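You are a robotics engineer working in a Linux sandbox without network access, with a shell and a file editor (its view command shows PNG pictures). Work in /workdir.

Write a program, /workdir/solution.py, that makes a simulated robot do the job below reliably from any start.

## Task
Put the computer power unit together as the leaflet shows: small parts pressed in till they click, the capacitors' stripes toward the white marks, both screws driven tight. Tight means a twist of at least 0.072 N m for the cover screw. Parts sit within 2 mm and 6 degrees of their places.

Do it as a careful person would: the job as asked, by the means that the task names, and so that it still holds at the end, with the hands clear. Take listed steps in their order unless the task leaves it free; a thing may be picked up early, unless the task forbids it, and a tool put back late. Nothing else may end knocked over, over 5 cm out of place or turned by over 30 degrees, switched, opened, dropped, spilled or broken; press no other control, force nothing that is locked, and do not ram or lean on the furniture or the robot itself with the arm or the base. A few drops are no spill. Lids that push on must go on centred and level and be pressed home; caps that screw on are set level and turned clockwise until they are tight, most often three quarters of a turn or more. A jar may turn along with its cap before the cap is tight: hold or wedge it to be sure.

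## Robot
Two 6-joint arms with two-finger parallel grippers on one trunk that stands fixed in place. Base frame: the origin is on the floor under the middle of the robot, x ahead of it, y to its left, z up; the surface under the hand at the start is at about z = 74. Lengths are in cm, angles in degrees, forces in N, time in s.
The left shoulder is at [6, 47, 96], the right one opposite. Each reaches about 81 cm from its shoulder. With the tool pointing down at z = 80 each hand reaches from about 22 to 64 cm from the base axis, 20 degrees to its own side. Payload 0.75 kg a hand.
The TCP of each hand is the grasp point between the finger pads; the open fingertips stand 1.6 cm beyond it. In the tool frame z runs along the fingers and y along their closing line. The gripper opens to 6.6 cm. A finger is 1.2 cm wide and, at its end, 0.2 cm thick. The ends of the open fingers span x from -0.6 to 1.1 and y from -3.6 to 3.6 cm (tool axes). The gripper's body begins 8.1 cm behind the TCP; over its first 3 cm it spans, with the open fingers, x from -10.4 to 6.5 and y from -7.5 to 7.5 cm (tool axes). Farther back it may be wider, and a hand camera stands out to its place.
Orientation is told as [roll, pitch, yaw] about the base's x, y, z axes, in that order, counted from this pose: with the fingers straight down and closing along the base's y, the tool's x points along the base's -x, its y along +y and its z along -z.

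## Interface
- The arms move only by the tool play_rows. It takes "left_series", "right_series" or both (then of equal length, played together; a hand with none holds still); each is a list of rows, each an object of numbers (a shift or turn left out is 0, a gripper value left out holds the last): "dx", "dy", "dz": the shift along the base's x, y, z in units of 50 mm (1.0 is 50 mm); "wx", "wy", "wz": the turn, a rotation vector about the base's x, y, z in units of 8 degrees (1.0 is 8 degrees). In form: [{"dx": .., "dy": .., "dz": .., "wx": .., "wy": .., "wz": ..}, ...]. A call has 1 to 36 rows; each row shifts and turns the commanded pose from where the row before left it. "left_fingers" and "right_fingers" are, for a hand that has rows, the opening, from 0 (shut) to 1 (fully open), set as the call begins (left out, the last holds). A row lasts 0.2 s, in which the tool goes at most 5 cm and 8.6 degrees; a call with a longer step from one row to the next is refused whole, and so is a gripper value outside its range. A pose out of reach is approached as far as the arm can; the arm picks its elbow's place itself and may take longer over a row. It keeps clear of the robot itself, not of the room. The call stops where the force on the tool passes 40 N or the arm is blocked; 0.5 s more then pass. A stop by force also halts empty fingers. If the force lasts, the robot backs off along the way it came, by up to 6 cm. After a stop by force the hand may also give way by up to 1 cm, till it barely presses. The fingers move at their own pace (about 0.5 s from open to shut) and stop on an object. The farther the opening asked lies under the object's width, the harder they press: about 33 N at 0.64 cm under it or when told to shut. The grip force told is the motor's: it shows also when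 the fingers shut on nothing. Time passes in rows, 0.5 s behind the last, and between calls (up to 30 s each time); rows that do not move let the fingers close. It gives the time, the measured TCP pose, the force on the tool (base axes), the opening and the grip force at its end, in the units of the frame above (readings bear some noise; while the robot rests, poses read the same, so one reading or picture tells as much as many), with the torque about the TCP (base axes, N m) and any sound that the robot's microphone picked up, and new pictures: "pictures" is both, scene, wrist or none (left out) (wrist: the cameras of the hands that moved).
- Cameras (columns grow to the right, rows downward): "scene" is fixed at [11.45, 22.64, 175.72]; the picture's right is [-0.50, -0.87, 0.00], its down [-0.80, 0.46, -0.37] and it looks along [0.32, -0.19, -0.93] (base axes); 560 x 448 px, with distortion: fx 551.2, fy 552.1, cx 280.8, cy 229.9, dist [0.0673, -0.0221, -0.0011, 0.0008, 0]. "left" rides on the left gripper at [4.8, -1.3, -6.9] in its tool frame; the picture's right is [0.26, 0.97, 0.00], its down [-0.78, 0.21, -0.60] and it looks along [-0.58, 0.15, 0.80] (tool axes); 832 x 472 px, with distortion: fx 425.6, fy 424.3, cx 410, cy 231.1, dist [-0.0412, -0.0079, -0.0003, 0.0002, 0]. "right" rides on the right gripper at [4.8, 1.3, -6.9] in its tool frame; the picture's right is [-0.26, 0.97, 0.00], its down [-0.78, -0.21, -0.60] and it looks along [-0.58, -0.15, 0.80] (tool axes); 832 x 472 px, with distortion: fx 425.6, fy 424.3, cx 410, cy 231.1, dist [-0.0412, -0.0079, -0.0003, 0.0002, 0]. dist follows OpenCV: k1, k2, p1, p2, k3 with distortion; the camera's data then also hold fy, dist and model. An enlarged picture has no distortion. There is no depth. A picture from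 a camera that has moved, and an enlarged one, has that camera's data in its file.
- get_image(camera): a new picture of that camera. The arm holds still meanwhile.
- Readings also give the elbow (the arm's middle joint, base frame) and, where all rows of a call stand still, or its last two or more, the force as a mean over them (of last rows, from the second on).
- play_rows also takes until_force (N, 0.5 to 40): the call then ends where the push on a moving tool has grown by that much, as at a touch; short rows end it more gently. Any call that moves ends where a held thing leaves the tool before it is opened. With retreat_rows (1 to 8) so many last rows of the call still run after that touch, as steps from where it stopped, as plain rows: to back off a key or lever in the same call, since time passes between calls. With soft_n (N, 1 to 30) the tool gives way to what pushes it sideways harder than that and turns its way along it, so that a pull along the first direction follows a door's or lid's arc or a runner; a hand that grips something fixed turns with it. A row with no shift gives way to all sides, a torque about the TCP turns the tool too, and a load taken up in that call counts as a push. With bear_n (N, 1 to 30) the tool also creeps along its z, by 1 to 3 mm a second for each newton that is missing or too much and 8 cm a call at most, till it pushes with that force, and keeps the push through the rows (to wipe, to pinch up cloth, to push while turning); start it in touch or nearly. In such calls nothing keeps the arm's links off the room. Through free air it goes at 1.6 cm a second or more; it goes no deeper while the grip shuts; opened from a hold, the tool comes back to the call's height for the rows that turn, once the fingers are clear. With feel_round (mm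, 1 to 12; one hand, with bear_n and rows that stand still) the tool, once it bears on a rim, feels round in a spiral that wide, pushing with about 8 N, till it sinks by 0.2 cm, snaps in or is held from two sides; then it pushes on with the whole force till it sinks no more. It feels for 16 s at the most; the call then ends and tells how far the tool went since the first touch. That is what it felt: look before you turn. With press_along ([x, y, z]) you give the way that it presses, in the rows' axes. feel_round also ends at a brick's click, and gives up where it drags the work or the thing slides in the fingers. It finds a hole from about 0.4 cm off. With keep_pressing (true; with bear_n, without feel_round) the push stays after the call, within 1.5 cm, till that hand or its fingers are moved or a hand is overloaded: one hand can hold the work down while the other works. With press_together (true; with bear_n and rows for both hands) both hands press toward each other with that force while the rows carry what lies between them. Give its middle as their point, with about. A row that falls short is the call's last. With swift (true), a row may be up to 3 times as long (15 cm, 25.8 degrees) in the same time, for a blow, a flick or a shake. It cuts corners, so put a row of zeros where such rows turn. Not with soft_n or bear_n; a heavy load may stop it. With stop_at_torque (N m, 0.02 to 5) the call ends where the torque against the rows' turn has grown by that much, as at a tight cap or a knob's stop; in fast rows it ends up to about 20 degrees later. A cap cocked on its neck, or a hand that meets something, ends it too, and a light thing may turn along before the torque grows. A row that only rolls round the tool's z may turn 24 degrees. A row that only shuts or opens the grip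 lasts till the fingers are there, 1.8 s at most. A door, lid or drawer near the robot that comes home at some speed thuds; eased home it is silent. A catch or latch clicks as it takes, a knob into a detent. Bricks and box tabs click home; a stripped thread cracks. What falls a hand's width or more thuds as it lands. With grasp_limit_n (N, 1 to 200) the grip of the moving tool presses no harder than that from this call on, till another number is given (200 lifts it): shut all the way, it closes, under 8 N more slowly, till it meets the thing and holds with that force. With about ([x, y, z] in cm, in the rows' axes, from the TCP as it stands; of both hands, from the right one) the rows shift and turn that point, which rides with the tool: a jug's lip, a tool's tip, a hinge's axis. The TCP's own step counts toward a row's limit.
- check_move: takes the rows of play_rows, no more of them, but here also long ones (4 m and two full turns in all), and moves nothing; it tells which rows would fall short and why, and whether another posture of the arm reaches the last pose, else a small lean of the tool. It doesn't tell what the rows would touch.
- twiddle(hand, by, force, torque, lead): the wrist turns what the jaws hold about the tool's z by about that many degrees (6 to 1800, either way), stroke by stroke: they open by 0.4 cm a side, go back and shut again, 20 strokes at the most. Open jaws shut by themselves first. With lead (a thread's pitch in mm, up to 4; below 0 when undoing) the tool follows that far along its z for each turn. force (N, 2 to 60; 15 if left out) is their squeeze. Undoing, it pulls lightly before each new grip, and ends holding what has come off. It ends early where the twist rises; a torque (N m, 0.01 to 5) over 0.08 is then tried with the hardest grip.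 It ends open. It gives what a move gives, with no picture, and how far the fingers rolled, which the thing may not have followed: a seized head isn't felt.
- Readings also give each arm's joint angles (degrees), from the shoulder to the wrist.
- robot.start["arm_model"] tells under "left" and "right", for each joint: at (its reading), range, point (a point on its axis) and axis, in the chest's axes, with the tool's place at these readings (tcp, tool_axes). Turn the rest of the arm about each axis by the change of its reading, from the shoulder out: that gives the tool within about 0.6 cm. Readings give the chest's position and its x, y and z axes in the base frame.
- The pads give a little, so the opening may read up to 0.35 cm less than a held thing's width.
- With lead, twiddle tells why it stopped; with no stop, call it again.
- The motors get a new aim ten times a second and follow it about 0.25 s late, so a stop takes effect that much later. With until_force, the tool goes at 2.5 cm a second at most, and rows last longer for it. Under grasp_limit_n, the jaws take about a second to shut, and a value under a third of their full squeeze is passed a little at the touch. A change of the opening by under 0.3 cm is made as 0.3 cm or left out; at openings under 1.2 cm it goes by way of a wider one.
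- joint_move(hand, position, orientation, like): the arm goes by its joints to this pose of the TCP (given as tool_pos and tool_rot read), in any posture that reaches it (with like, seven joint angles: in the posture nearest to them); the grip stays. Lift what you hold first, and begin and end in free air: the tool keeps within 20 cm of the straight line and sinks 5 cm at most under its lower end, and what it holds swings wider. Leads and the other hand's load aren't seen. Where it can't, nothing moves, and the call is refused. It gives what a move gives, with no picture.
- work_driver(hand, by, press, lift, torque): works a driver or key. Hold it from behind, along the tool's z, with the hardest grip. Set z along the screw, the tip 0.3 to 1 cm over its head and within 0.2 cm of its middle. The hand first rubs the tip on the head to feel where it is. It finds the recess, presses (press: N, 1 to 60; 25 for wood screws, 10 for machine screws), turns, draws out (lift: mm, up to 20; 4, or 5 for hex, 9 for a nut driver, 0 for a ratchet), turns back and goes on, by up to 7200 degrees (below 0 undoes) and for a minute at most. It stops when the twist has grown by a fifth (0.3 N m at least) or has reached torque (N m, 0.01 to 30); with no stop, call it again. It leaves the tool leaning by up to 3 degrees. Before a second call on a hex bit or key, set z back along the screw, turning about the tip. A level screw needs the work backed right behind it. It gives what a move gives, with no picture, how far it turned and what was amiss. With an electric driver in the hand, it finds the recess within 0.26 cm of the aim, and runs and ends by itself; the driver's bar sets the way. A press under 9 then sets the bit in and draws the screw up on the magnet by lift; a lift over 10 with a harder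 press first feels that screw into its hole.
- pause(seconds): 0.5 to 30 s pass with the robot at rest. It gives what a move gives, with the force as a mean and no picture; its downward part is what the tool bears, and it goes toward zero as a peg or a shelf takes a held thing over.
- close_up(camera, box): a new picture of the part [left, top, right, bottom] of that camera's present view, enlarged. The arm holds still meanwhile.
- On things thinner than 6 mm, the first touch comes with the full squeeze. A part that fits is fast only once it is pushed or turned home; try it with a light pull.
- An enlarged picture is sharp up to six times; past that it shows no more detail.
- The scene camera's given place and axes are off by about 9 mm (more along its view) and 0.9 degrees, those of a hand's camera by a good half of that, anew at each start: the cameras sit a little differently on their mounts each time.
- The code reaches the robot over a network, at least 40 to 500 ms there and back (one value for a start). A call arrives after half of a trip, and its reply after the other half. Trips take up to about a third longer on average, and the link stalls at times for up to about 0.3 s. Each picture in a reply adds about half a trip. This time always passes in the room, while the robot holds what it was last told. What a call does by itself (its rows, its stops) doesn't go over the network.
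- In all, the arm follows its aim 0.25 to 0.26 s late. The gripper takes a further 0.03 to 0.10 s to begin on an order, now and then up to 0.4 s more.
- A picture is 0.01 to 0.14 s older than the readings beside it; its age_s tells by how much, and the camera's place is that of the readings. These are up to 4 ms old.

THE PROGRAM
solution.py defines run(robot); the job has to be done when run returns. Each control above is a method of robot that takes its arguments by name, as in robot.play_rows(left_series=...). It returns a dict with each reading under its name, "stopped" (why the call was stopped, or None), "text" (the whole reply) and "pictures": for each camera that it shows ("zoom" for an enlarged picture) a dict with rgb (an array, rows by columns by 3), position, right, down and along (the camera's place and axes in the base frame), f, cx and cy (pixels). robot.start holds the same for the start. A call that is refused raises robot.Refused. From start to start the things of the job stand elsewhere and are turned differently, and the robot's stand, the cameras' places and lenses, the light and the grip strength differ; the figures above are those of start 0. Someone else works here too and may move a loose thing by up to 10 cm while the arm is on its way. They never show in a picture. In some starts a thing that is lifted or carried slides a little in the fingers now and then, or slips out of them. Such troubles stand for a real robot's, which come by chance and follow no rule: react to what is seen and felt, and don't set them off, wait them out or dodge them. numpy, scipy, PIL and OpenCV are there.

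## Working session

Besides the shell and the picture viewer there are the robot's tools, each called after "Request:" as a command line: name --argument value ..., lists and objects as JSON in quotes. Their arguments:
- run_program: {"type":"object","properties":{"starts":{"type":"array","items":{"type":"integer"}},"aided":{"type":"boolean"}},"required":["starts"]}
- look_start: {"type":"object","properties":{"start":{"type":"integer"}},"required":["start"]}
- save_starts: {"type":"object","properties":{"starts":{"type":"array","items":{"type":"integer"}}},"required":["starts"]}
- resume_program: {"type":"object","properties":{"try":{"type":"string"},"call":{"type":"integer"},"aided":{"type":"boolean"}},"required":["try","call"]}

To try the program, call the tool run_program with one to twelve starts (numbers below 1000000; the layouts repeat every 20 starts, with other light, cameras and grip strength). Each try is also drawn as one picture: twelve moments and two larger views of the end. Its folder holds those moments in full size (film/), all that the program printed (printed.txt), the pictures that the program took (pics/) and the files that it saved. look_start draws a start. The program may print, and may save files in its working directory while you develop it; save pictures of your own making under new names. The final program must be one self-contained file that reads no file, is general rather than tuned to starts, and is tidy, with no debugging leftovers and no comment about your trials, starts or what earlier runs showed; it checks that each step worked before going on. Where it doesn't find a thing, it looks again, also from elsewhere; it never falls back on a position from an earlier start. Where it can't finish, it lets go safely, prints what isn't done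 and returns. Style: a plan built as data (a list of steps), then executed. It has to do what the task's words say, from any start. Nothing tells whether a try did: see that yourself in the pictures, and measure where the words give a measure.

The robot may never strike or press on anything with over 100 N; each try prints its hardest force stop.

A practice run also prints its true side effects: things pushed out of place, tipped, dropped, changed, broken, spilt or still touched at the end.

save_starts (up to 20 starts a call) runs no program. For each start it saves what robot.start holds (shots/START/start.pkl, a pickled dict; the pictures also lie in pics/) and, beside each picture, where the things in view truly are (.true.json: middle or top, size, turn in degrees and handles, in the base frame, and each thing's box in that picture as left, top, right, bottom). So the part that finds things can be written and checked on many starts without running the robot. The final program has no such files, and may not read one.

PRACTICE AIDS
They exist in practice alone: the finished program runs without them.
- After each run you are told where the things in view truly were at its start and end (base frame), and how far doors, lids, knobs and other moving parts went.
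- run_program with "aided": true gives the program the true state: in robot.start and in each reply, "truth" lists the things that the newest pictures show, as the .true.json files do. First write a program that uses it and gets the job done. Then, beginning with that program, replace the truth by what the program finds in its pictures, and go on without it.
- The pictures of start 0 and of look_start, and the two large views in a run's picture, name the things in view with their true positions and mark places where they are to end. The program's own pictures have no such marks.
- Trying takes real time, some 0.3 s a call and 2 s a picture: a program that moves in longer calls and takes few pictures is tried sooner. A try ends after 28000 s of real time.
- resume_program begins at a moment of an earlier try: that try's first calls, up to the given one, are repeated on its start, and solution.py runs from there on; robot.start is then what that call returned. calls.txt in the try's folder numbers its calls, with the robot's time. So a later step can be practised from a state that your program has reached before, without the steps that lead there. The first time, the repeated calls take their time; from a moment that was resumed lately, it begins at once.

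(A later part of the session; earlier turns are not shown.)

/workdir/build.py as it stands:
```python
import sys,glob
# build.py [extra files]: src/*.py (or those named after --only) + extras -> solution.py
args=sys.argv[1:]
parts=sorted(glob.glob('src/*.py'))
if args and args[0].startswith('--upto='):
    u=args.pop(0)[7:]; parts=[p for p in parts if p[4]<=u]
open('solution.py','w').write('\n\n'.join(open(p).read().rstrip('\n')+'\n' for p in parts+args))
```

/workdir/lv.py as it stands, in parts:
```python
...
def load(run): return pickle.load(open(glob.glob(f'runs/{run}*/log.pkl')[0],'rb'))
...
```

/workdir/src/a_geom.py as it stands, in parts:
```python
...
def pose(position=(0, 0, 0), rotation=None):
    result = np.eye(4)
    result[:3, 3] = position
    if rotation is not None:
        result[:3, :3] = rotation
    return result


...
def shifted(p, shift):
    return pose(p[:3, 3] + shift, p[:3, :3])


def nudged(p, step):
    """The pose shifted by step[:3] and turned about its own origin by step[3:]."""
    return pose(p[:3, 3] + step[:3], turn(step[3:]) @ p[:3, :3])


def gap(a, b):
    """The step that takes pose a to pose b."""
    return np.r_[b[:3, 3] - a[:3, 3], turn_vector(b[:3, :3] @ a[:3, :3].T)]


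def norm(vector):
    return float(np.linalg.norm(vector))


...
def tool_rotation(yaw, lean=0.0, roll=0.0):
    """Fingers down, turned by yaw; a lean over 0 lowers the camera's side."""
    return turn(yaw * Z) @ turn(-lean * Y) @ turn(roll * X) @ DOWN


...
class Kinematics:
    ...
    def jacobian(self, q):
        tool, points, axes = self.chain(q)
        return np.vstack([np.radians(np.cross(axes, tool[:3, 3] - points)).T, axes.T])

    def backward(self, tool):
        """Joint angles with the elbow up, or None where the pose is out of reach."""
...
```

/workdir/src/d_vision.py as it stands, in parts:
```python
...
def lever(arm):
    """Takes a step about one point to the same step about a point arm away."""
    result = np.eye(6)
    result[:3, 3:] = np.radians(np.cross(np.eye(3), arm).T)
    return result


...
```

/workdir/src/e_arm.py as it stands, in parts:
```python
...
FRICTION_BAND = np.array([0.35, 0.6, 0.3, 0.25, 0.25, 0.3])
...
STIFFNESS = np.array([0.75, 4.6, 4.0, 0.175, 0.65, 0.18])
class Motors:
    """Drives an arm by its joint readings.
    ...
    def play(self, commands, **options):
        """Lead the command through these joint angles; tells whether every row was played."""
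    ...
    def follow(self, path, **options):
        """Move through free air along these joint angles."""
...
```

```bash
cd /workdir && sed -i 's/^FRICTION_BAND.*/FRICTION_BAND = np.array([0.3, 0.55, 0.35, 0.15, 0.12, 0.25])/' src/e_arm.py && cat > dev/x3.py <<'E'
import pickle
np.set_printoptions(precision=2,suppress=True,linewidth=200)
def travel(m,T,**k):
    a,b=m.joints,m.kinematics.backward(T); n=int(max(abs(b-a).max()/5,3))
    m.follow([a+(b-a)*(1-math.cos(math.pi*(i+1)/n))/2 for i in range(n)],**k)
def run(robot):
    rng=np.random.default_rng(0); log=[]; press=[]
    r=Motors(robot,'right'); travel(r,pose((28,-48,110),tool_rotation(0)))
    m=Motors(robot,'left'); kin=m.kinematics; B=FRICTION_BAND
    for T in (pose((32,25,92),tool_rotation(20,0)),pose((50,3,92),tool_rotation(-40,28)),pose((40,20,92),tool_rotation(40,45))):
        travel(m,T,left_fingers=0.25); E=[];D=[]
        for k in range(6):
            G=nudged(T,rng.uniform(-1,1,6)*[.5,.5,.5,1,1,1]); q=kin.backward(G); e=[]
            down=kin.backward(shifted(G,-0.5*Z))-q; way=np.where(down>=0,1,-1)
            back=way*np.maximum(abs(down),0.5)
            for it in range(4):
                m.play([q-back-way*B,q-back-way*B,q-back*0.6+way*B,q-back*0.3+way*B,q+way*B,q+way*B]); m.lead=way*B; g=gap(m.reading,G); e.append((norm(g[:2]),abs(g[2]),norm(g[3:])))
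            E.append(e); d=[]
            for z in (0.3,0.6,1.0,1.5):
                q2=kin.backward(shifted(G,-z*Z)); m.play([q2+way*B]*2); m.lead=q2+way*B-m.joints; d.append(norm(gap(m.reading,G)[:2]))
            D.append(d)
        E=np.array(E); print('lat',np.median(E[...,0],0),E[...,0].max(0),'z',np.median(E[...,1],0),'rot',np.median(E[...,2],0),'descent',np.median(D,0),np.max(D,0))
    def ok(T):
        g=gap(m.reading,T)
        return 'every row' in robot.check_move(left_series=[dict(zip(('dx','dy','dz','wx','wy','wz'),map(float,np.r_[g[:3]/5,g[3:]/8])))])['text']
    travel(m,pose((34,25,92),tool_rotation(-40,0)))
    lim=[]
    for yaw,lean,roll in ((0,0,0),(-90,0,0),(-90,0,10),(0,30,0),(-90,30,0),(-45,0,0)):
        row=[]
        for z in (77,79,81,84,88):
            lo,hi=10,34
            for _ in range(6):
                x=(lo+hi)/2
                if ok(pose((x,22,z),tool_rotation(yaw,lean,roll))): hi=x
                else: lo=x
            row.append(hi); lim.append((yaw,lean,roll,z,hi))
        print(yaw,lean,roll,np.array(row))
    W=np.array([32.5,10.5,75.2])
    for yaw,lean in ((0,0),(-60,35),(30,30)):
        R=tool_rotation(yaw,lean); tip=W+(-2.5,31,0)
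        at=lambda z: pose(tip+(0,0,z)-R@(0.3,0,1.6),R)
        if yaw==-60: tip=W+(13,-9,0)
        if yaw==30: tip=W+(13.5,24,0)
        if yaw==0: tip=W+(-3,25,0)
        travel(m,at(16),left_fingers=0); m.follow([kin.backward(at(z)) for z in (13,10,7,4,2)])
        for z in (1,0.6,0.3,0,-0.3): 
            m.follow([kin.backward(at(z))])
        q0=m.joints.copy(); f0=m.force.copy(); l0=m.lead.copy(); T0=m.reading; print(yaw,lean,q0,T0[:3,3]-at(0)[:3,3])
        J=kin.jacobian(q0); J=lever(T0[:3,:3]@(0.3,0,1.6))@J
        for F in (5,10,15,20,25,0):
            d=np.degrees(J[:3]).T@(0,0,-F)/100/STIFFNESS
            ok_=m.play([q0+l0+d]*3); press.append((q0,l0,d,m.joints.copy(),m.force.copy(),m.moment.copy()))
            if F in (10,25,0): print(F,ok_,'asked',d,'moved',m.joints-q0,'tip',(lever(T0[:3,:3]@(0.3,0,1.6))@gap(T0,m.reading)),'force',m.force-f0,m.moment, 'reach' in m.reply['text'])
        m.follow([kin.backward(at(z)) for z in (1,3,6,10,13,16)])
    pickle.dump((lim,press),open('log.pkl','wb'))
E
python3 build.py dev/x3.py
```

```text
(no output)
```

Request:
run_program --starts '[1]'

```text
start 1: the program ran to its end; ended at 296 s after 371 calls; force stops 4, the hardest at 48 N; side effects: none; picture: runs/011_start1/film.png
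truly, at the start (base frame, cm): supply board middle [38.5, 27.6, 78.6], turned -90.0 degrees; case fan middle [35.8, 47.6, 79.2], turned 83.0 degrees; supply cover middle [38.6, -16.2, 79.8], turned -81.0 degrees; ceramic fuse middle [21.0, 27.5, 76.3], turned -90.0 degrees; copper choke middle [43.1, 43.4, 75.8], turned -118.0 degrees; control card middle [21.0, 37.0, 77.8], turned -90.0 degrees; capacitor middle [31.9, -3.6, 76.3], turned -26.0 degrees; capacitor middle [37.4, 37.0, 76.3], turned 93.0 degrees; cover screw middle [23.8, 26.3, 75.5], turned 138.0 degrees; cover screw middle [47.0, 16.2, 75.5], turned -18.0 degrees; cross screwdriver middle [23.8, -20.9, 85.4], turned -114.0 degrees; steel supply case middle [33.5, 10.4, 79.3], turned -90.0 degrees; brown work board middle [32.5, 10.5, 78.3], turned -90.0 degrees; power unit leaflet middle [63.6, 7.0, 87.3], turned -91.0 degrees
truly, at the end (base frame, cm): supply board middle [38.5, 27.6, 78.6], turned -90.0 degrees; case fan middle [35.8, 47.6, 79.2], turned 83.0 degrees; supply cover middle [38.6, -16.2, 79.8], turned -81.0 degrees; ceramic fuse middle [21.0, 27.5, 76.3], turned -90.0 degrees; copper choke middle [43.1, 43.4, 75.8], turned -118.0 degrees; control card middle [21.0, 37.0, 77.8], turned -90.0 degrees; capacitor middle [31.9, -3.6, 76.3], turned -26.0 degrees; capacitor middle [37.4, 37.0, 76.3], turned 93.0 degrees; cover screw middle [23.8, 26.3, 75.5], turned 138.0 degrees; cover screw middle [47.1, 16.2, 75.5], turned -18.0 degrees; steel supply case middle [33.5, 10.4, 79.3], turned -90.0 degrees; brown work board middle [32.5, 10.5, 78.3], turned -90.0 degrees; power unit leaflet middle [63.6, 7.0, 87.3], turned -91.0 degrees; cross screwdriver middle [23.8, -20.9, 85.4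], turned -115.0 degrees; replacement battery middle [41.5, -63.5, 74.9], turned 2.0 degrees
.1 ] z [0.07 0.05 0.04 0.05] rot [0.31 0.21 0.17 0.25] descent [0.1  0.11 0.11 0.14] [0.21 0.16 0.18 0.16]
lat [0.14 0.12 0.1  0.1 ] [0.24 0.21 0.16 0.16] z [0.08 0.22 0.18 0.12] rot [0.3  0.36 0.4  0.41] descent [0.07 0.08 0.08 0.07] [0.19 0.19 0.24 0.23]
lat [0.05 0.06 0.09 0.05] [0.07 0.09 0.12 0.17] z [0.17 0.05 0.03 0.11] rot [0.3  0.25 0.23 0.23] descent [0.05 0.03 0.04 0.08] [0.13 0.1  0.12 0.11]
0 0 0 [20.5  19.75 19.   18.62 10.38]
-90 0 0 [21.25 20.88 20.12 18.62 10.38]
-90 0 10 [22.38 21.62 20.5  18.62 10.38]
0 30 0 [27.62 26.88 20.5  17.88 10.38]
-90 30 0 [25.   21.25 20.5  18.62 10.38]
-45 0 0 [22.   21.25 20.12 19.   10.38]
0 0 [ 25.95  14.25 139.44  -0.31  26.71  26.32] [-0.12  0.03 -0.05]
10 True asked [ 0.    0.57  0.32 -0.02 -0.06  0.  ] moved [ 0.   -0.15  0.38 -0.1  -0.77  0.09] tip [ 0.02  0.   -0.02 -0.2  -0.5   0.  ] force [-1.01 -0.09 12.09] [0.2  0.41 0.04] False
25 True asked [ 0.    1.41  0.8  -0.05 -0.16  0.  ] moved [-0.21 -0.17  0.46 -0.3  -0.79  0.16] tip [ 0.03  0.15 -0.03 -0.1  -0.5   0.1 ] force [ 2.9   1.62 10.72] [0.12 0.12 0.18] False
0 True asked [0. 0. 0. 0. 0. 0.] moved [-0.18 -0.15  0.31 -0.3  -0.42  0.19] tip [ 0.02  0.14 -0.    0.   -0.3   0.1 ] force [ 0.86  2.28 -8.83] [ 0.04 -0.12  0.01] False
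-60 35 [ 46.69  44.21  84.42  27.91  16.73 -36.68] [ 0.31 -0.87  2.04]
10 True asked [ 0.    1.33  0.9  -1.27  1.57 -0.  ] moved [-0.15  0.07 -0.11  0.38  0.61  0.25] tip [-0.07  0.09 -0.1  -0.04  0.82  0.36] force [ 1.92 -2.98  7.78] [0.61 2.43 0.03] False
25 False asked [ 0.    3.32  2.24 -3.19  3.92 -0.  ] moved [-0.25  0.13 -0.2   0.05  1.52  1.48] tip [-0.24  0.25 -0.28  0.16  2.    0.91] force [ 3.03 -7.07 16.15] [0.   0.02 0.01] False
0 True asked [0. 0. 0. 0. 0. 0.] moved [-0.04  0.05 -0.18 -1.01  0.31  1.36] tip [ 0.05  0.08 -0.03  0.17  0.29  0.38] force [  4.34  -4.05 -15.29] [ 0.12  0.92 -0.3 ] False
30 30 [ 29.91  28.52 118.89 -60.08  30.18 112.79] [ 0.17 -0.03  0.26]
10 True asked [ 0.    0.89  0.54  2.82 -0.62 -0.  ] moved [-0.29 -0.03 -0.12  0.96 -0.29  0.33] tip [ 0.01  0.03 -0.03 -0.93  0.02  1.25] force [1.81 1.13 8.53] [ 0.42  0.1  -0.16] False
25 True asked [ 0.    2.23  1.34  7.06 -1.55 -0.  ] moved [-1.07 -0.22 -0.58  4.48 -0.97  0.41] tip [ 0.04  0.02 -0.06 -3.54  0.29  4.74] force [14.53  1.79  4.68] [ 0.29 -0.16 -0.22] False
0 True asked [0. 0. 0. 0. 0. 0.] moved [-0.14  0.   -0.24  0.48  0.02 -0.12] tip [ 0.11  0.01  0.05 -0.27 -0.05  0.45] force [  8.44  -1.73 -15.85] [-0.07  0.06  0.13] False
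```

```bash
cd /workdir && python3 - <<'E'
import pickle,numpy as np
np.set_printoptions(precision=2,suppress=True,linewidth=200)
lim,press=pickle.load(open('runs/011_start1/log.pkl','rb'))
for q0,l0,d,q,f,m in press: print('cmd-q',q0+l0+d-q,'moved',q-q0,'F',f,'M',m)
E
grep -v "play_rows$\|check_move$" runs/011_start1/calls.txt | head; head -3 runs/011_start1/printed.txt
```

```text
cmd-q [ 0.31  0.98  0.2  -0.13  0.48  0.24] moved [-0.02 -0.15  0.34  0.   -0.64 -0.02] F [-3.18  2.47 30.05] M [0.17 0.38 0.07]
cmd-q [ 0.28  1.27  0.32 -0.04  0.59  0.13] moved [ 0.   -0.15  0.38 -0.1  -0.77  0.09] F [-4.51  3.11 35.29] M [0.2  0.41 0.04]
cmd-q [ 0.15  1.57  0.44  0.26  0.62 -0.28] moved [ 0.13 -0.17  0.43 -0.41 -0.84  0.5 ] F [-5.71  3.63 37.08] M [ 0.07  0.17 -0.04]
cmd-q [ 0.53  1.95  0.58  0.04  0.33 -0.11] moved [-0.25 -0.27  0.44 -0.2  -0.58  0.33] F [-4.51  3.37 40.39] M [0.09 0.12 0.04]
cmd-q [0.5  2.13 0.72 0.14 0.51 0.06] moved [-0.21 -0.17  0.46 -0.3  -0.79  0.16] F [-0.6   4.82 33.92] M [0.12 0.12 0.18]
cmd-q [0.47 0.7  0.07 0.18 0.3  0.03] moved [-0.18 -0.15  0.31 -0.3  -0.42  0.19] F [-2.64  5.48 14.37] M [ 0.04 -0.12  0.01]
cmd-q [-0.34  1.22  0.81 -0.78  0.59 -0.66] moved [-0.03  0.03  0.02  0.04  0.07  0.41] F [-3.82  5.98 26.74] M [ 0.19  2.19 -0.3 ]
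cmd-q [-0.23  1.83  1.38 -1.76  0.84 -0.49] moved [-0.15  0.07 -0.11  0.38  0.61  0.25] F [-1.48 -0.08 29.98] M [0.61 2.43 0.03]
cmd-q [-0.21  2.46  1.87 -1.13  1.42 -2.1 ] moved [-0.17  0.11 -0.15 -0.89  0.82  1.85] F [-3.15  3.27 33.18] M [0.66 2.81 0.46]
cmd-q [-0.25  3.12  2.41 -1.21  1.75 -2.93] moved [-0.13  0.12 -0.23 -1.45  1.27  2.68] F [-0.22 -0.82 34.45] M [1.1  2.93 0.69]
cmd-q [-0.13  3.77  2.82 -3.34  2.28 -1.72] moved [-0.25  0.13 -0.2   0.05  1.52  1.48] F [-0.37 -4.17 38.35] M [0.   0.02 0.01]
cmd-q [-0.34  0.53  0.56  0.91 -0.43 -1.6 ] moved [-0.04  0.05 -0.18 -1.01  0.31  1.36] F [ 0.94 -1.15  6.91] M [ 0.12  0.92 -0.3 ]
cmd-q [-0.39  1.03  0.57  1.45 -0.38 -0.27] moved [-0.03 -0.    0.05 -0.12 -0.08  0.53] F [-10.32   2.88  27.14] M [ 0.13  0.12 -0.16]
cmd-q [-0.13  1.51  1.    1.78 -0.48 -0.07] moved [-0.29 -0.03 -0.12  0.96 -0.29  0.33] F [-7.09  2.03 30.43] M [ 0.42  0.1  -0.16]
cmd-q [ 0.25  2.05  1.43  1.78 -0.43  0.08] moved [-0.66 -0.13 -0.27  2.38 -0.65  0.17] F [-5.61  1.39 35.4 ] M [ 0.34  0.07 -0.05]
cmd-q [ 0.28  2.62  1.77  2.55 -0.8   0.14] moved [-0.69 -0.25 -0.35  3.03 -0.59  0.12] F [-4.67  3.44 39.71] M [-0.01  0.1   0.13]
cmd-q [ 0.66  3.03  2.28  2.5  -0.73 -0.15] moved [-1.07 -0.22 -0.58  4.48 -0.97  0.41] F [ 5.63  2.69 26.58] M [ 0.29 -0.16 -0.22]
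cmd-q [-0.27  0.58  0.59 -0.55 -0.17  0.38] moved [-0.14  0.   -0.24  0.48  0.02 -0.12] F [-0.46 -0.83  6.05] M [-0.07  0.06  0.13]
lat [0.1  0.1  0.04 0.06] [0.13 0.14 0.06 0.1 ] z [0.07 0.05 0.04 0.05] rot [0.31 0.21 0.17 0.25] descent [0.1  0.11 0.11 0.14] [0.21 0.16 0.18 0.16]
lat [0.14 0.12 0.1  0.1 ] [0.24 0.21 0.16 0.16] z [0.08 0.22 0.18 0.12] rot [0.3  0.36 0.4  0.41] descent [0.07 0.08 0.08 0.07] [0.19 0.19 0.24 0.23]
lat [0.05 0.06 0.09 0.05] [0.07 0.09 0.12 0.17] z [0.17 0.05 0.03 0.11] rot [0.3  0.25 0.23 0.23] descent [0.05 0.03 0.04 0.08] [0.13 0.1  0.12 0.11]
```

```bash
cd /workdir; wc -l src/*.py dev/*.py; cat src/a_geom.py
```

```text
  125 src/a_geom.py
  110 src/b_mesh.py
  171 src/c_models.py
  346 src/d_vision.py
   66 src/e_arm.py
  165 dev/c_models_0.py
   68 dev/collect1.py
   30 dev/collect2.py
   19 dev/data1.py
   35 dev/devlib.py
    8 dev/env.py
   12 dev/fits006.py
   21 dev/ortho.py
   58 dev/pnp0.py
   84 dev/tune.py
   34 dev/x1.py
   23 dev/x2.py
   55 dev/x3.py
 1430 total
import math

import cv2
import numpy as np
from scipy.spatial.transform import Rotation

# ---------------------------------------------------------------- geometry
# Lengths are in cm and angles in degrees; a pose is a 4 x 4 matrix.

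X, Y, Z = np.eye(3)


def turn(vector):
    """Rotation matrix of a rotation vector."""
    return cv2.Rodrigues(np.radians(np.asarray(vector, float)))[0]


def turn_vector(matrix):
    return Rotation.from_matrix(matrix[:3, :3]).as_rotvec(degrees=True)


def pose(position=(0, 0, 0), rotation=None):
    result = np.eye(4)
    result[:3, 3] = position
    if rotation is not None:
        result[:3, :3] = rotation
    return result


def inverse(p):
    return pose(-p[:3, :3].T @ p[:3, 3], p[:3, :3].T)


def carry(p, points):
    return np.asarray(points, float) @ p[:3, :3].T + p[:3, 3]


def shifted(p, shift):
    return pose(p[:3, 3] + shift, p[:3, :3])


def nudged(p, step):
    """The pose shifted by step[:3] and turned about its own origin by step[3:]."""
    return pose(p[:3, 3] + step[:3], turn(step[3:]) @ p[:3, :3])


def gap(a, b):
    """The step that takes pose a to pose b."""
    return np.r_[b[:3, 3] - a[:3, 3], turn_vector(b[:3, :3] @ a[:3, :3].T)]


def norm(vector):
    return float(np.linalg.norm(vector))


def unit(vector):
    return np.asarray(vector, float) / max(norm(vector), 1e-12)


def wrapped(angle):
    return (angle + 180.0) % 360.0 - 180.0


def heading(vector):
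    return math.degrees(math.atan2(vector[1], vector[0]))


DOWN = turn(180 * Y)


def tool_rotation(yaw, lean=0.0, roll=0.0):
    """Fingers down, turned by yaw; a lean over 0 lowers the camera's side."""
    return turn(yaw * Z) @ turn(-lean * Y) @ turn(roll * X) @ DOWN


# ---------------------------------------------------------------- kinematics

UPPER_ARM, UPPER_ARM_BEND, FOREARM, HAND = 30.585, 11.227, 30.0, 19.97
JOINT_LOW = np.array([-175.0, -104.0, 2.0, -175.0, -105.0, -175.0])
JOINT_HIGH = np.array([175.0, 70.0, 178.0, 175.0, 126.0, 175.0])


class Kinematics:
    """Joint angles to tool pose and back, for one arm."""

    def __init__(self, shoulder, sense):
        self.shoulder = np.asarray(shoulder, float)
        self.sense = sense

    def chain(self, q):
        """The tool pose, and the point and axis of each joint."""
        s = self.sense
        base = turn(s * q[0] * Z)
        elbow = self.shoulder + UPPER_ARM * base @ turn((q[1] + UPPER_ARM_BEND) * Y)[:, 2]
        fore = base @ turn((q[1] + q[2]) * Y) @ turn(s * q[3] * Z)
        wrist = elbow + FOREARM * fore[:, 2]
        tool = fore @ turn(q[4] * Y) @ turn(s * q[5] * Z)
        points = np.array([self.shoulder, self.shoulder, elbow, wrist, wrist, wrist])
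        axes = np.array([s * Z, base[:, 1], base[:, 1], s * fore[:, 2], fore[:, 1], s * tool[:, 2]])
        return pose(wrist + HAND * tool[:, 2], tool), points, axes

    def forward(self, q):
        return self.chain(q)[0]

    def jacobian(self, q):
        tool, points, axes = self.chain(q)
        return np.vstack([np.radians(np.cross(axes, tool[:3, 3] - points)).T, axes.T])

    def backward(self, tool):
        """Joint angles with the elbow up, or None where the pose is out of reach."""
        s = self.sense
        wrist = tool[:3, 3] - HAND * tool[:3, 2] - self.shoulder
        reach = norm(wrist)
        if not 8.0 < reach < UPPER_ARM + FOREARM:
            return None
        swing = heading(wrist)
        slope = math.degrees(math.acos(wrist[2] / reach))
        upper = slope - math.degrees(math.acos((UPPER_ARM**2 + reach**2 - FOREARM**2) / (2 * UPPER_ARM * reach)))
        lower = slope + math.degrees(math.acos((FOREARM**2 + reach**2 - UPPER_ARM**2) / (2 * FOREARM * reach)))
        rest = (turn(swing * Z) @ turn(lower * Y)).T @ tool[:3, :3]
        bend = math.degrees(math.acos(min(1.0, max(-1.0, rest[2, 2]))))
        twist = heading(rest[:2, 2])
        roll = heading((-rest[2, 0], rest[2, 1]))
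        upper -= UPPER_ARM_BEND
        return np.array([s * swing, upper, lower - upper, s * twist, bend, s * roll])
```

```bash
cd /workdir; cat src/b_mesh.py src/c_models.py
```

```text
from scipy.spatial import ConvexHull

# ---------------------------------------------------------------- shapes
# A solid is (vertices, triangles, paint). A paint is a colour and whether it
# looks alike in every light, which bare metal does not.

PAINTS = {
    'brown': (105, 72, 54, True), 'grey': (160, 160, 160, True), 'black': (30, 30, 31, True),
    'slate': (62, 62, 66, True), 'ochre': (160, 115, 45, True), 'yellow': (205, 170, 30, True),
    'ivory': (205, 200, 182, True), 'white': (215, 215, 215, True), 'blue': (28, 38, 95, True),
    'green': (40, 95, 50, True), 'orange': (215, 105, 45, True), 'red': (170, 35, 30, True),
    'copper': (175, 115, 35, True), 'line': (140, 110, 90, True), 'table': (140, 140, 138, False),
    'steel': (150, 150, 150, False), 'brass': (170, 125, 40, False), 'hole': (60, 55, 50, False),
    'silver': (175, 175, 178, True),
}


def hull(points, paint):
    points = np.asarray(points, float)
    shell = ConvexHull(points)
    faces = shell.simplices.copy()
    a, b, c = (points[faces[:, k]] for k in range(3))
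    inward = np.einsum('ij,ij->i', np.cross(b - a, c - a), shell.equations[:, :3]) < 0
    faces[inward] = faces[inward, ::-1]
    return [(points, faces, paint)]


def corners(xs, ys, zs):
    return np.array([(x, y, z) for x in xs for y in ys for z in zs], float)


CUBE_FACES = hull(corners((0, 1), (0, 1), (0, 1)), None)[0][1]


def box(xs, ys, zs, paint):
    return [(corners(xs, ys, zs), CUBE_FACES, paint)]


def rounded_box(xs, ys, zs, radius, paint):
    spans = np.array([xs, ys, zs], float)
    core = corners(*(spans + [radius, -radius]))
    fan = np.array([X, Y, Z, unit(X + Y), unit(X + Z), unit(Y + Z), unit(X + Y + Z)])
    return hull(np.vstack([c + radius * fan * s for c, s in zip(core, corners(*[(-1, 1)] * 3))]), paint)


def lathe(profile, paint, at=(0, 0, 0), sides=24):
    """A turned shape; its (radius, z) profile runs outward along the bottom, then up."""
    angles = np.arange(sides) * 2 * np.pi / sides
    points = np.array([(r * np.cos(a), r * np.sin(a), z) for r, z in profile for a in angles])
    faces = []
    for level in range(len(profile) - 1):
        for k in range(sides):
            a, b = level * sides + k, level * sides + (k + 1) % sides
            if profile[level][0] > 0:
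                faces.append((a, b, b + sides))
            if profile[level + 1][0] > 0:
                faces.append((a, b + sides, a + sides))
    return [(points + at, np.array(faces), paint)]


def post(x, y, radius, zs, paint, sides=24):
    return lathe([(0, zs[0]), (radius, zs[0]), (radius, zs[1]), (0, zs[1])], paint, (x, y, 0), sides)


def patch(points, paint):
    """A flat convex mark, seen from the side on which its points run anticlockwise."""
    return [(np.asarray(points, float), np.array([(0, k, k + 1) for k in range(1, len(points) - 1)]), paint)]


def sheet_at(xs, ys, z, paint):
    return patch(corners(xs, ys, [z])[[0, 2, 3, 1]], paint)


def dot(x, y, z, radius, paint):
    angles = np.arange(20) * np.pi / 10
    return patch(np.c_[x + radius * np.cos(angles), y + radius * np.sin(angles), np.full(20, z)], paint)


def placed(solids, position=(0, 0, 0), rotation=(0, 0, 0)):
    where = pose(position, turn(rotation))
    return [(carry(where, points), faces, paint) for points, faces, paint in solids]


def twice(solids):
    """The solids, and a copy turned half round the z axis."""
    return solids + placed(solids, rotation=180 * Z)


class Mesh:
    """Solids joined into arrays, with the two faces that meet at each edge."""

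    def __init__(self, solids):
        starts = np.cumsum([0] + [len(s[0]) for s in solids])
        self.points = np.vstack([s[0] for s in solids])
        self.faces = np.vstack([s[1] + start for s, start in zip(solids, starts)])
        self.paint = np.concatenate([[list(PAINTS).index(s[2])] * len(s[1]) for s in solids])
        a, b, c = (self.points[self.faces[:, k]] for k in range(3))
        normals = np.cross(b - a, c - a)
        self.normals = normals / np.maximum(np.linalg.norm(normals, axis=1, keepdims=True), 1e-12)
        pairs = np.sort(np.vstack([self.faces[:, [0, 1]], self.faces[:, [1, 2]], self.faces[:, [2, 0]]]), axis=1)
        owners = np.tile(np.arange(len(self.faces)), 3)
        edges, first, counts = np.unique(pairs, axis=0, return_index=True, return_counts=True)
        last = len(pairs) - 1 - np.unique(pairs[::-1], axis=0, return_index=True)[1]
        sides = np.c_[owners[first], owners[last]]
        flatness = np.einsum('ij,ij->i', self.normals[sides[:, 0]], self.normals[sides[:, 1]])
        keep = (counts == 1) | (flatness < 0.9999)
        self.edges, self.sides = edges[keep], sides[keep]
        self.sharp = ((counts == 1) | (flatness < 0.66))[keep]
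        self.middle = (self.points.min(0) + self.points.max(0)) / 2
        self.radius = float(np.linalg.norm(self.points - self.middle, axis=1).max())
# ---------------------------------------------------------------- the kit
# The world's origin is the middle of the work board's top, with x away from the
# robot. Each part is drawn as it stands in the finished unit.


BOARD_HOLES = [(-5.61, 4.05), (-5.61, -4.05), (1.83, 4.05), (5.61, -4.05)]
BOARD_SEAT = (0, 0.64, 1.06)
RINGS = [(4.35, 2.67), (4.35, -0.84)]
CHOKE_SOCKET = (-0.57, 2.96)
CARD_SLOT = (-3.38, -0.93)
FUSE_CLIPS = (-5.29, 1.37)
SCREW_HOLE = (-4.81, 6.43)
SPARE_RINGS = [(-5.99, 13.96), (-5.99, 19.97)]
SPARE_SOCKET = (-6.0, 26.5)
SCREW_STANDS = [(-9.01, -13.5), (-9.01, -18.5)]
DRIVER_STAND = (-9.03, -30.99)
FAN_SLOT = (-2.21, -5.99)


def flared_ring(at, foot, top, height, paint):
    """A ring; foot and top give its inner and outer radius."""
    return lathe([(foot[1], 0), (top[1], height), (top[0], height), (foot[0], 0)], paint, (*at, 0))


def tray(at, levels, paint):
    """An oblong socket; levels give half sizes and height, up the outside and down the inside."""
    points = np.array([(sx * a, sy * b, z) for a, b, z in levels for sx, sy in ((1, -1), (1, 1), (-1, 1), (-1, -1))])
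    faces = [(len(points) - 4, len(points) - 3, len(points) - 2), (len(points) - 4, len(points) - 2, len(points) - 1)]
    for a in range(len(points) - 4):
        b = a // 4 * 4 + (a + 1) % 4
        faces += [(a, b, b + 4), (a, b + 4, a + 4)]
    return [(points + (*at, 0), np.array(faces), paint)]


def leaf(half_width, levels, paint):
    """A bent strip; levels give its inner x, outer x and height."""
    return [solid for low, high in zip(levels, levels[1:]) for solid in
            hull([(x, y, level[2]) for level in (low, high) for x in level[:2] for y in (-half_width, half_width)], paint)]


def mirrored(solids):
    return [(points * (1, -1, 1), faces[:, ::-1], paint) for points, faces, paint in solids]


def bench_solids():
    solids = box((-15, 15), (-38, 38), (-1.15, 0), 'brown')
    solids += twice(sheet_at((14.16, 14.25), (-36, 36), 0.01, 'line'))
    solids += twice(sheet_at((-13, 13), (37.15, 37.25), 0.01, 'line'))
    fence = box((7.37, 8.07), (-7.57, 7.57), (0, 0.54), 'grey')
    fence += box((-8.08, 8.08), (7.62, 8.32), (0, 0.47), 'grey')
    solids += placed(twice(fence), (1, 0, 0))
    for at in SPARE_RINGS:
        solids += flared_ring(at, (1.16, 1.35), (1.3, 1.43), 0.4, 'grey')
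    solids += tray(SPARE_SOCKET, [(1.46, 1.07, 0), (1.47, 1.08, 0.68), (1.47, 1.08, 0.68), (1.22, 0.78, 0.22)], 'grey')
    bracket = box((4.07, 4.38), (0.52, 1.63), (0, 0.78), 'grey') + box((3.26, 4.38), (1.33, 1.63), (0, 0.78), 'grey')
    solids += placed(twice(bracket + mirrored(bracket)), (6.03, 27.99, 0))
    for at in SCREW_STANDS:
        solids += flared_ring(at, (0.22, 0.51), (0.22, 0.66), 0.64, 'grey')
    solids += flared_ring(DRIVER_STAND, (0.59, 1.29), (0.76, 1.3), 7.54, 'grey')
    clip = twice(leaf(0.25, [(0.39, 0.52, 0), (0.39, 0.52, 1.11), (0.45, 0.55, 1.36)], 'steel'))
    stop = leaf(0.31, [(1.72, 1.82, 0), (1.72, 1.82, 1.24), (1.75, 1.85, 1.37)], 'steel')
    solids += placed(twice(placed(clip, (0, 1.3, 0)) + placed(stop, rotation=90 * Z)), (-11.49, 17, 0))
    wall = leaf(1.42, [(0.36, 0.59, 0), (0.36, 0.59, 1.88)], 'grey')
    stop = leaf(0.43, [(1.74, 1.97, 0), (1.74, 1.97, 0.75)], 'grey')
    return solids + placed(twice(wall + placed(stop, rotation=90 * Z)), (-11.51, 26.51, 0))


def case_solids():
    solids = box((-7.21, 7.21), (-7.3, 7.3), (0, 0.19), 'steel')
    outline = [(6.94, 0), (6.94, 7.72), (6.61, 8.31)]
    solids += twice(hull([(s * x, y, z) for x, z in outline for s in (-1, 1) for y in (7.29, 7.51)], 'steel'))
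    solids += sheet_at((-6.52, 6.52), (-4.26, 5.53), 0.27, 'ivory')
    for x, y in BOARD_HOLES:
        peg = [(0.46, 0.32), (0.46, 0.92), (0.2, 0.92), (0.2, 1.52), (0.08, 1.87), (0, 1.87)]
        solids += lathe(peg, 'white', (x, y + BOARD_SEAT[1], 0), 12)
    tab = placed(box((-0.9, 0.9), (-0.91, 0.82), (-0.200, 0), 'steel') + dot(0, 0, 0.01, 0.27, 'hole'), (0, 0, 8.29))
    solids += twice(placed(tab, (*SCREW_HOLE, 0)))
    guide = placed(leaf(1.38, [(4.11, 4.32, 0.14), (4.11, 4.32, 4.43), (4.2, 4.38, 4.92)], 'black'), (0, -0.01, 0))
    lip = leaf(0.53, [(1.44, 1.62, 0.23), (1.44, 1.62, 4.57), (1.5, 1.64, 4.97)], 'black')
    guide += placed(lip, (3.83, 0, 0), 90 * Z)
    solids += placed(guide + [(p * (-1, 1, 1), f[:, ::-1], c) for p, f, c in guide], (*FAN_SLOT, 0))
    solids += rounded_box((3.04, 6.2), (-7.75, -5.6), (2.04, 4.4), 0.19, 'black')
    return solids + box((3.84, 5.38), (-7.8, -7.53), (5.37, 6.38), 'red')


def board_solids():
    solids = box((-6.15, 6.15), (-4.6, 4.6), (-0.26, 0), 'ochre')
    for x, y in BOARD_HOLES:
        solids += dot(x, y, 0.01, 0.24, 'hole')
    for x, y in RINGS:
        solids += patch([(x - 1.33, y, 0.01), (x - 2.18, y + 0.75, 0.01), (x - 2.18, y - 0.75, 0.01)], 'white')
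        solids += flared_ring((x, y), (1.19, 1.32), (1.24, 1.36), 0.47, 'black')
    solids += tray(CHOKE_SOCKET, [(1.38, 0.91, 0), (1.41, 1.01, 0.63), (1.41, 0.9, 0.63), (1.18, 0.76, 0.06)], 'ivory')
    solids += tray(CARD_SLOT, [(0.39, 1.77, 0), (0.42, 1.92, 0.71), (0.42, 1.92, 0.71), (0.13, 1.72, 0.05)], 'ivory')
    clip = twice(leaf(0.25, [(0.38, 0.51, 0), (0.38, 0.51, 1.12), (0.44, 0.53, 1.32)], 'brass'))
    stop = leaf(0.3, [(1.71, 1.81, 0), (1.71, 1.81, 1.0), (1.74, 1.83, 1.24)], 'brass')
    solids += placed(twice(placed(clip, (0, 1.3, 0)) + placed(stop, rotation=90 * Z)), (*FUSE_CLIPS, 0))
    solids += rounded_box((-1.55, 1.37), (-1.75, 0.47), (0.53, 3.93), 0.150, 'yellow')
    solids += rounded_box((-1.22, 0.98), (-2.12, 0.83), (0.24, 3.86), 0.100, 'slate')
    solids += box((-1.36, 1.16), (-2.13, 0.76), (0, 0.42), 'black')
    solids += box((-4.57, 4.66), (-3.83, -3.55), (0, 4.22), 'steel')
    for x in np.linspace(-4.48, 4.58, 12):
        solids += box((x - 0.090, x + 0.090), (-4.54, -3.86), (0, 4.2), 'steel')
    for x in (-1.21, 1.22):
        solids += box((x - 0.48, x + 0.48), (-3.51, -3.18), (0.31, 2.01), 'black')
    for x, y in ((-5.29, -1.84), (-4.99, -2.84)):
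        solids += post(x, y, 0.35, (0, 0.82), 'blue', 16) + dot(x, y, 1.12, 0.38, 'silver')
    return solids


def fuse_solids():
    end = post(0, 0, 0.32, (0.98, 1.71), 'steel', 16)
    solids = post(0, 0, 0.31, (-0.98, 0.98), 'ivory', 16) + end + placed(end, rotation=180 * X)
    return placed(solids, rotation=90 * X)


def choke_solids():
    angles = np.linspace(-np.pi, np.pi, 11)
    ring = lathe([(0.85 + 0.5 * np.cos(a), 0.55 * np.sin(a)) for a in angles], 'copper', sides=20)
    return box((-1.1, 1.1), (-0.7, 0.7), (0, 0.6), 'black') + placed(ring, (0, 0, 1.95), 90 * X)


def card_solids():
    solids = box((-0.09, 0.09), (-1.8, 1.8), (0.61, 4.63), 'green') + box((-0.09, 0.09), (-1.76, 1.76), (0, 0.61), 'brass')
    for y in (-0.8, 0.8):
        for z in (1.88, 3.7):
            solids += box((-0.26, 0.26), (y - 0.49, y + 0.49), (z - 0.39, z + 0.39), 'black')
    return solids


def capacitor_solids():
    profile = [(0, 0), (1.02, 0), (1.05, 0.08), (1.05, 3.87), (1.02, 3.99), (0, 3.99)]
    return lathe(profile, 'blue', sides=32) + dot(0, 0, 4.01, 0.79, 'silver')


def fan_solids():
    outline = [(sx * (3.61 + 0.38 * np.cos(a)), y, 4.02 + sz * (3.61 + 0.38 * np.sin(a)))
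               for sx in (-1, 1) for sz in (-1, 1) for a in np.linspace(0, np.pi / 2, 5) for y in (-1.26, 1.26)]
    return hull(outline, 'black') + placed(dot(0, 0, 1.31, 1.26, 'orange'), (0, 0, 4.09), -90 * X)


def cover_solids():
    solids = placed(box((-7.19, 7.19), (-7.81, 7.81), (-0.150, 0), 'slate') + twice(dot(*SCREW_HOLE, 0.01, 0.31, 'hole')), (0, 0, 7.76))
    side = box((7.09, 7.21), (-7.5, 7.5), (0, 7.700), 'slate')
    side += patch([(7.250, -5.03, 1.42), (7.250, 5.03, 1.42), (7.250, 5.03, 6.48), (7.250, -5.03, 6.48)], 'white')
    solids += twice(side) + rounded_box((-1.89, 1.89), (-2.84, 2.84), (7.600, 9.200), 0.150, 'slate')
    return solids


def screw_solids():
    return lathe([(0, 0), (0.2, 0), (0.25, 0.08), (0.25, 1.15), (0.45, 1.15), (0.45, 1.5), (0.35, 1.6), (0, 1.6)], 'steel')


def driver_solids():
    solids = lathe([(0, 0), (0.29, 0.8), (0.29, 10.16)], 'steel', sides=12)
    solids += lathe([(0, 10.28), (0.94, 10.28), (1.32, 10.93), (1.19, 12.69)], 'orange')
    solids += lathe([(1.16, 12.67), (1.37, 13.17), (1.67, 15.29), (1.67, 18.63)], 'black')
    return solids + lathe([(1.65, 18.61), (1.76, 19.11), (1.49, 19.93), (0.97, 20.39), (0, 20.65)], 'orange')


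def finger_solids():
    """The finger on the tool's +y side, with its tip on the plane y = 0."""
    tip = [(-0.2, 0, 1.600), (0.800, 0, 1.600), (-0.2, 0.16, 1.600), (0.800, 0.16, 1.600)]
    root = [(-2.01, 0.5, -3.600), (2.01, 0.49, -3.600)]
    root += [(-1.900, 2.300, -3.600), (1.82, 2.48, -3.600)]
    return hull(tip + root, 'black')


def knuckle_solids():
    root = corners((-2.000, 2.000), (0.500, 2.400), [-3.600])
    return hull(np.vstack([root, corners((-2.800, 2.800), (0.550, 3.200), (-7, -4.500))]), 'black')
```

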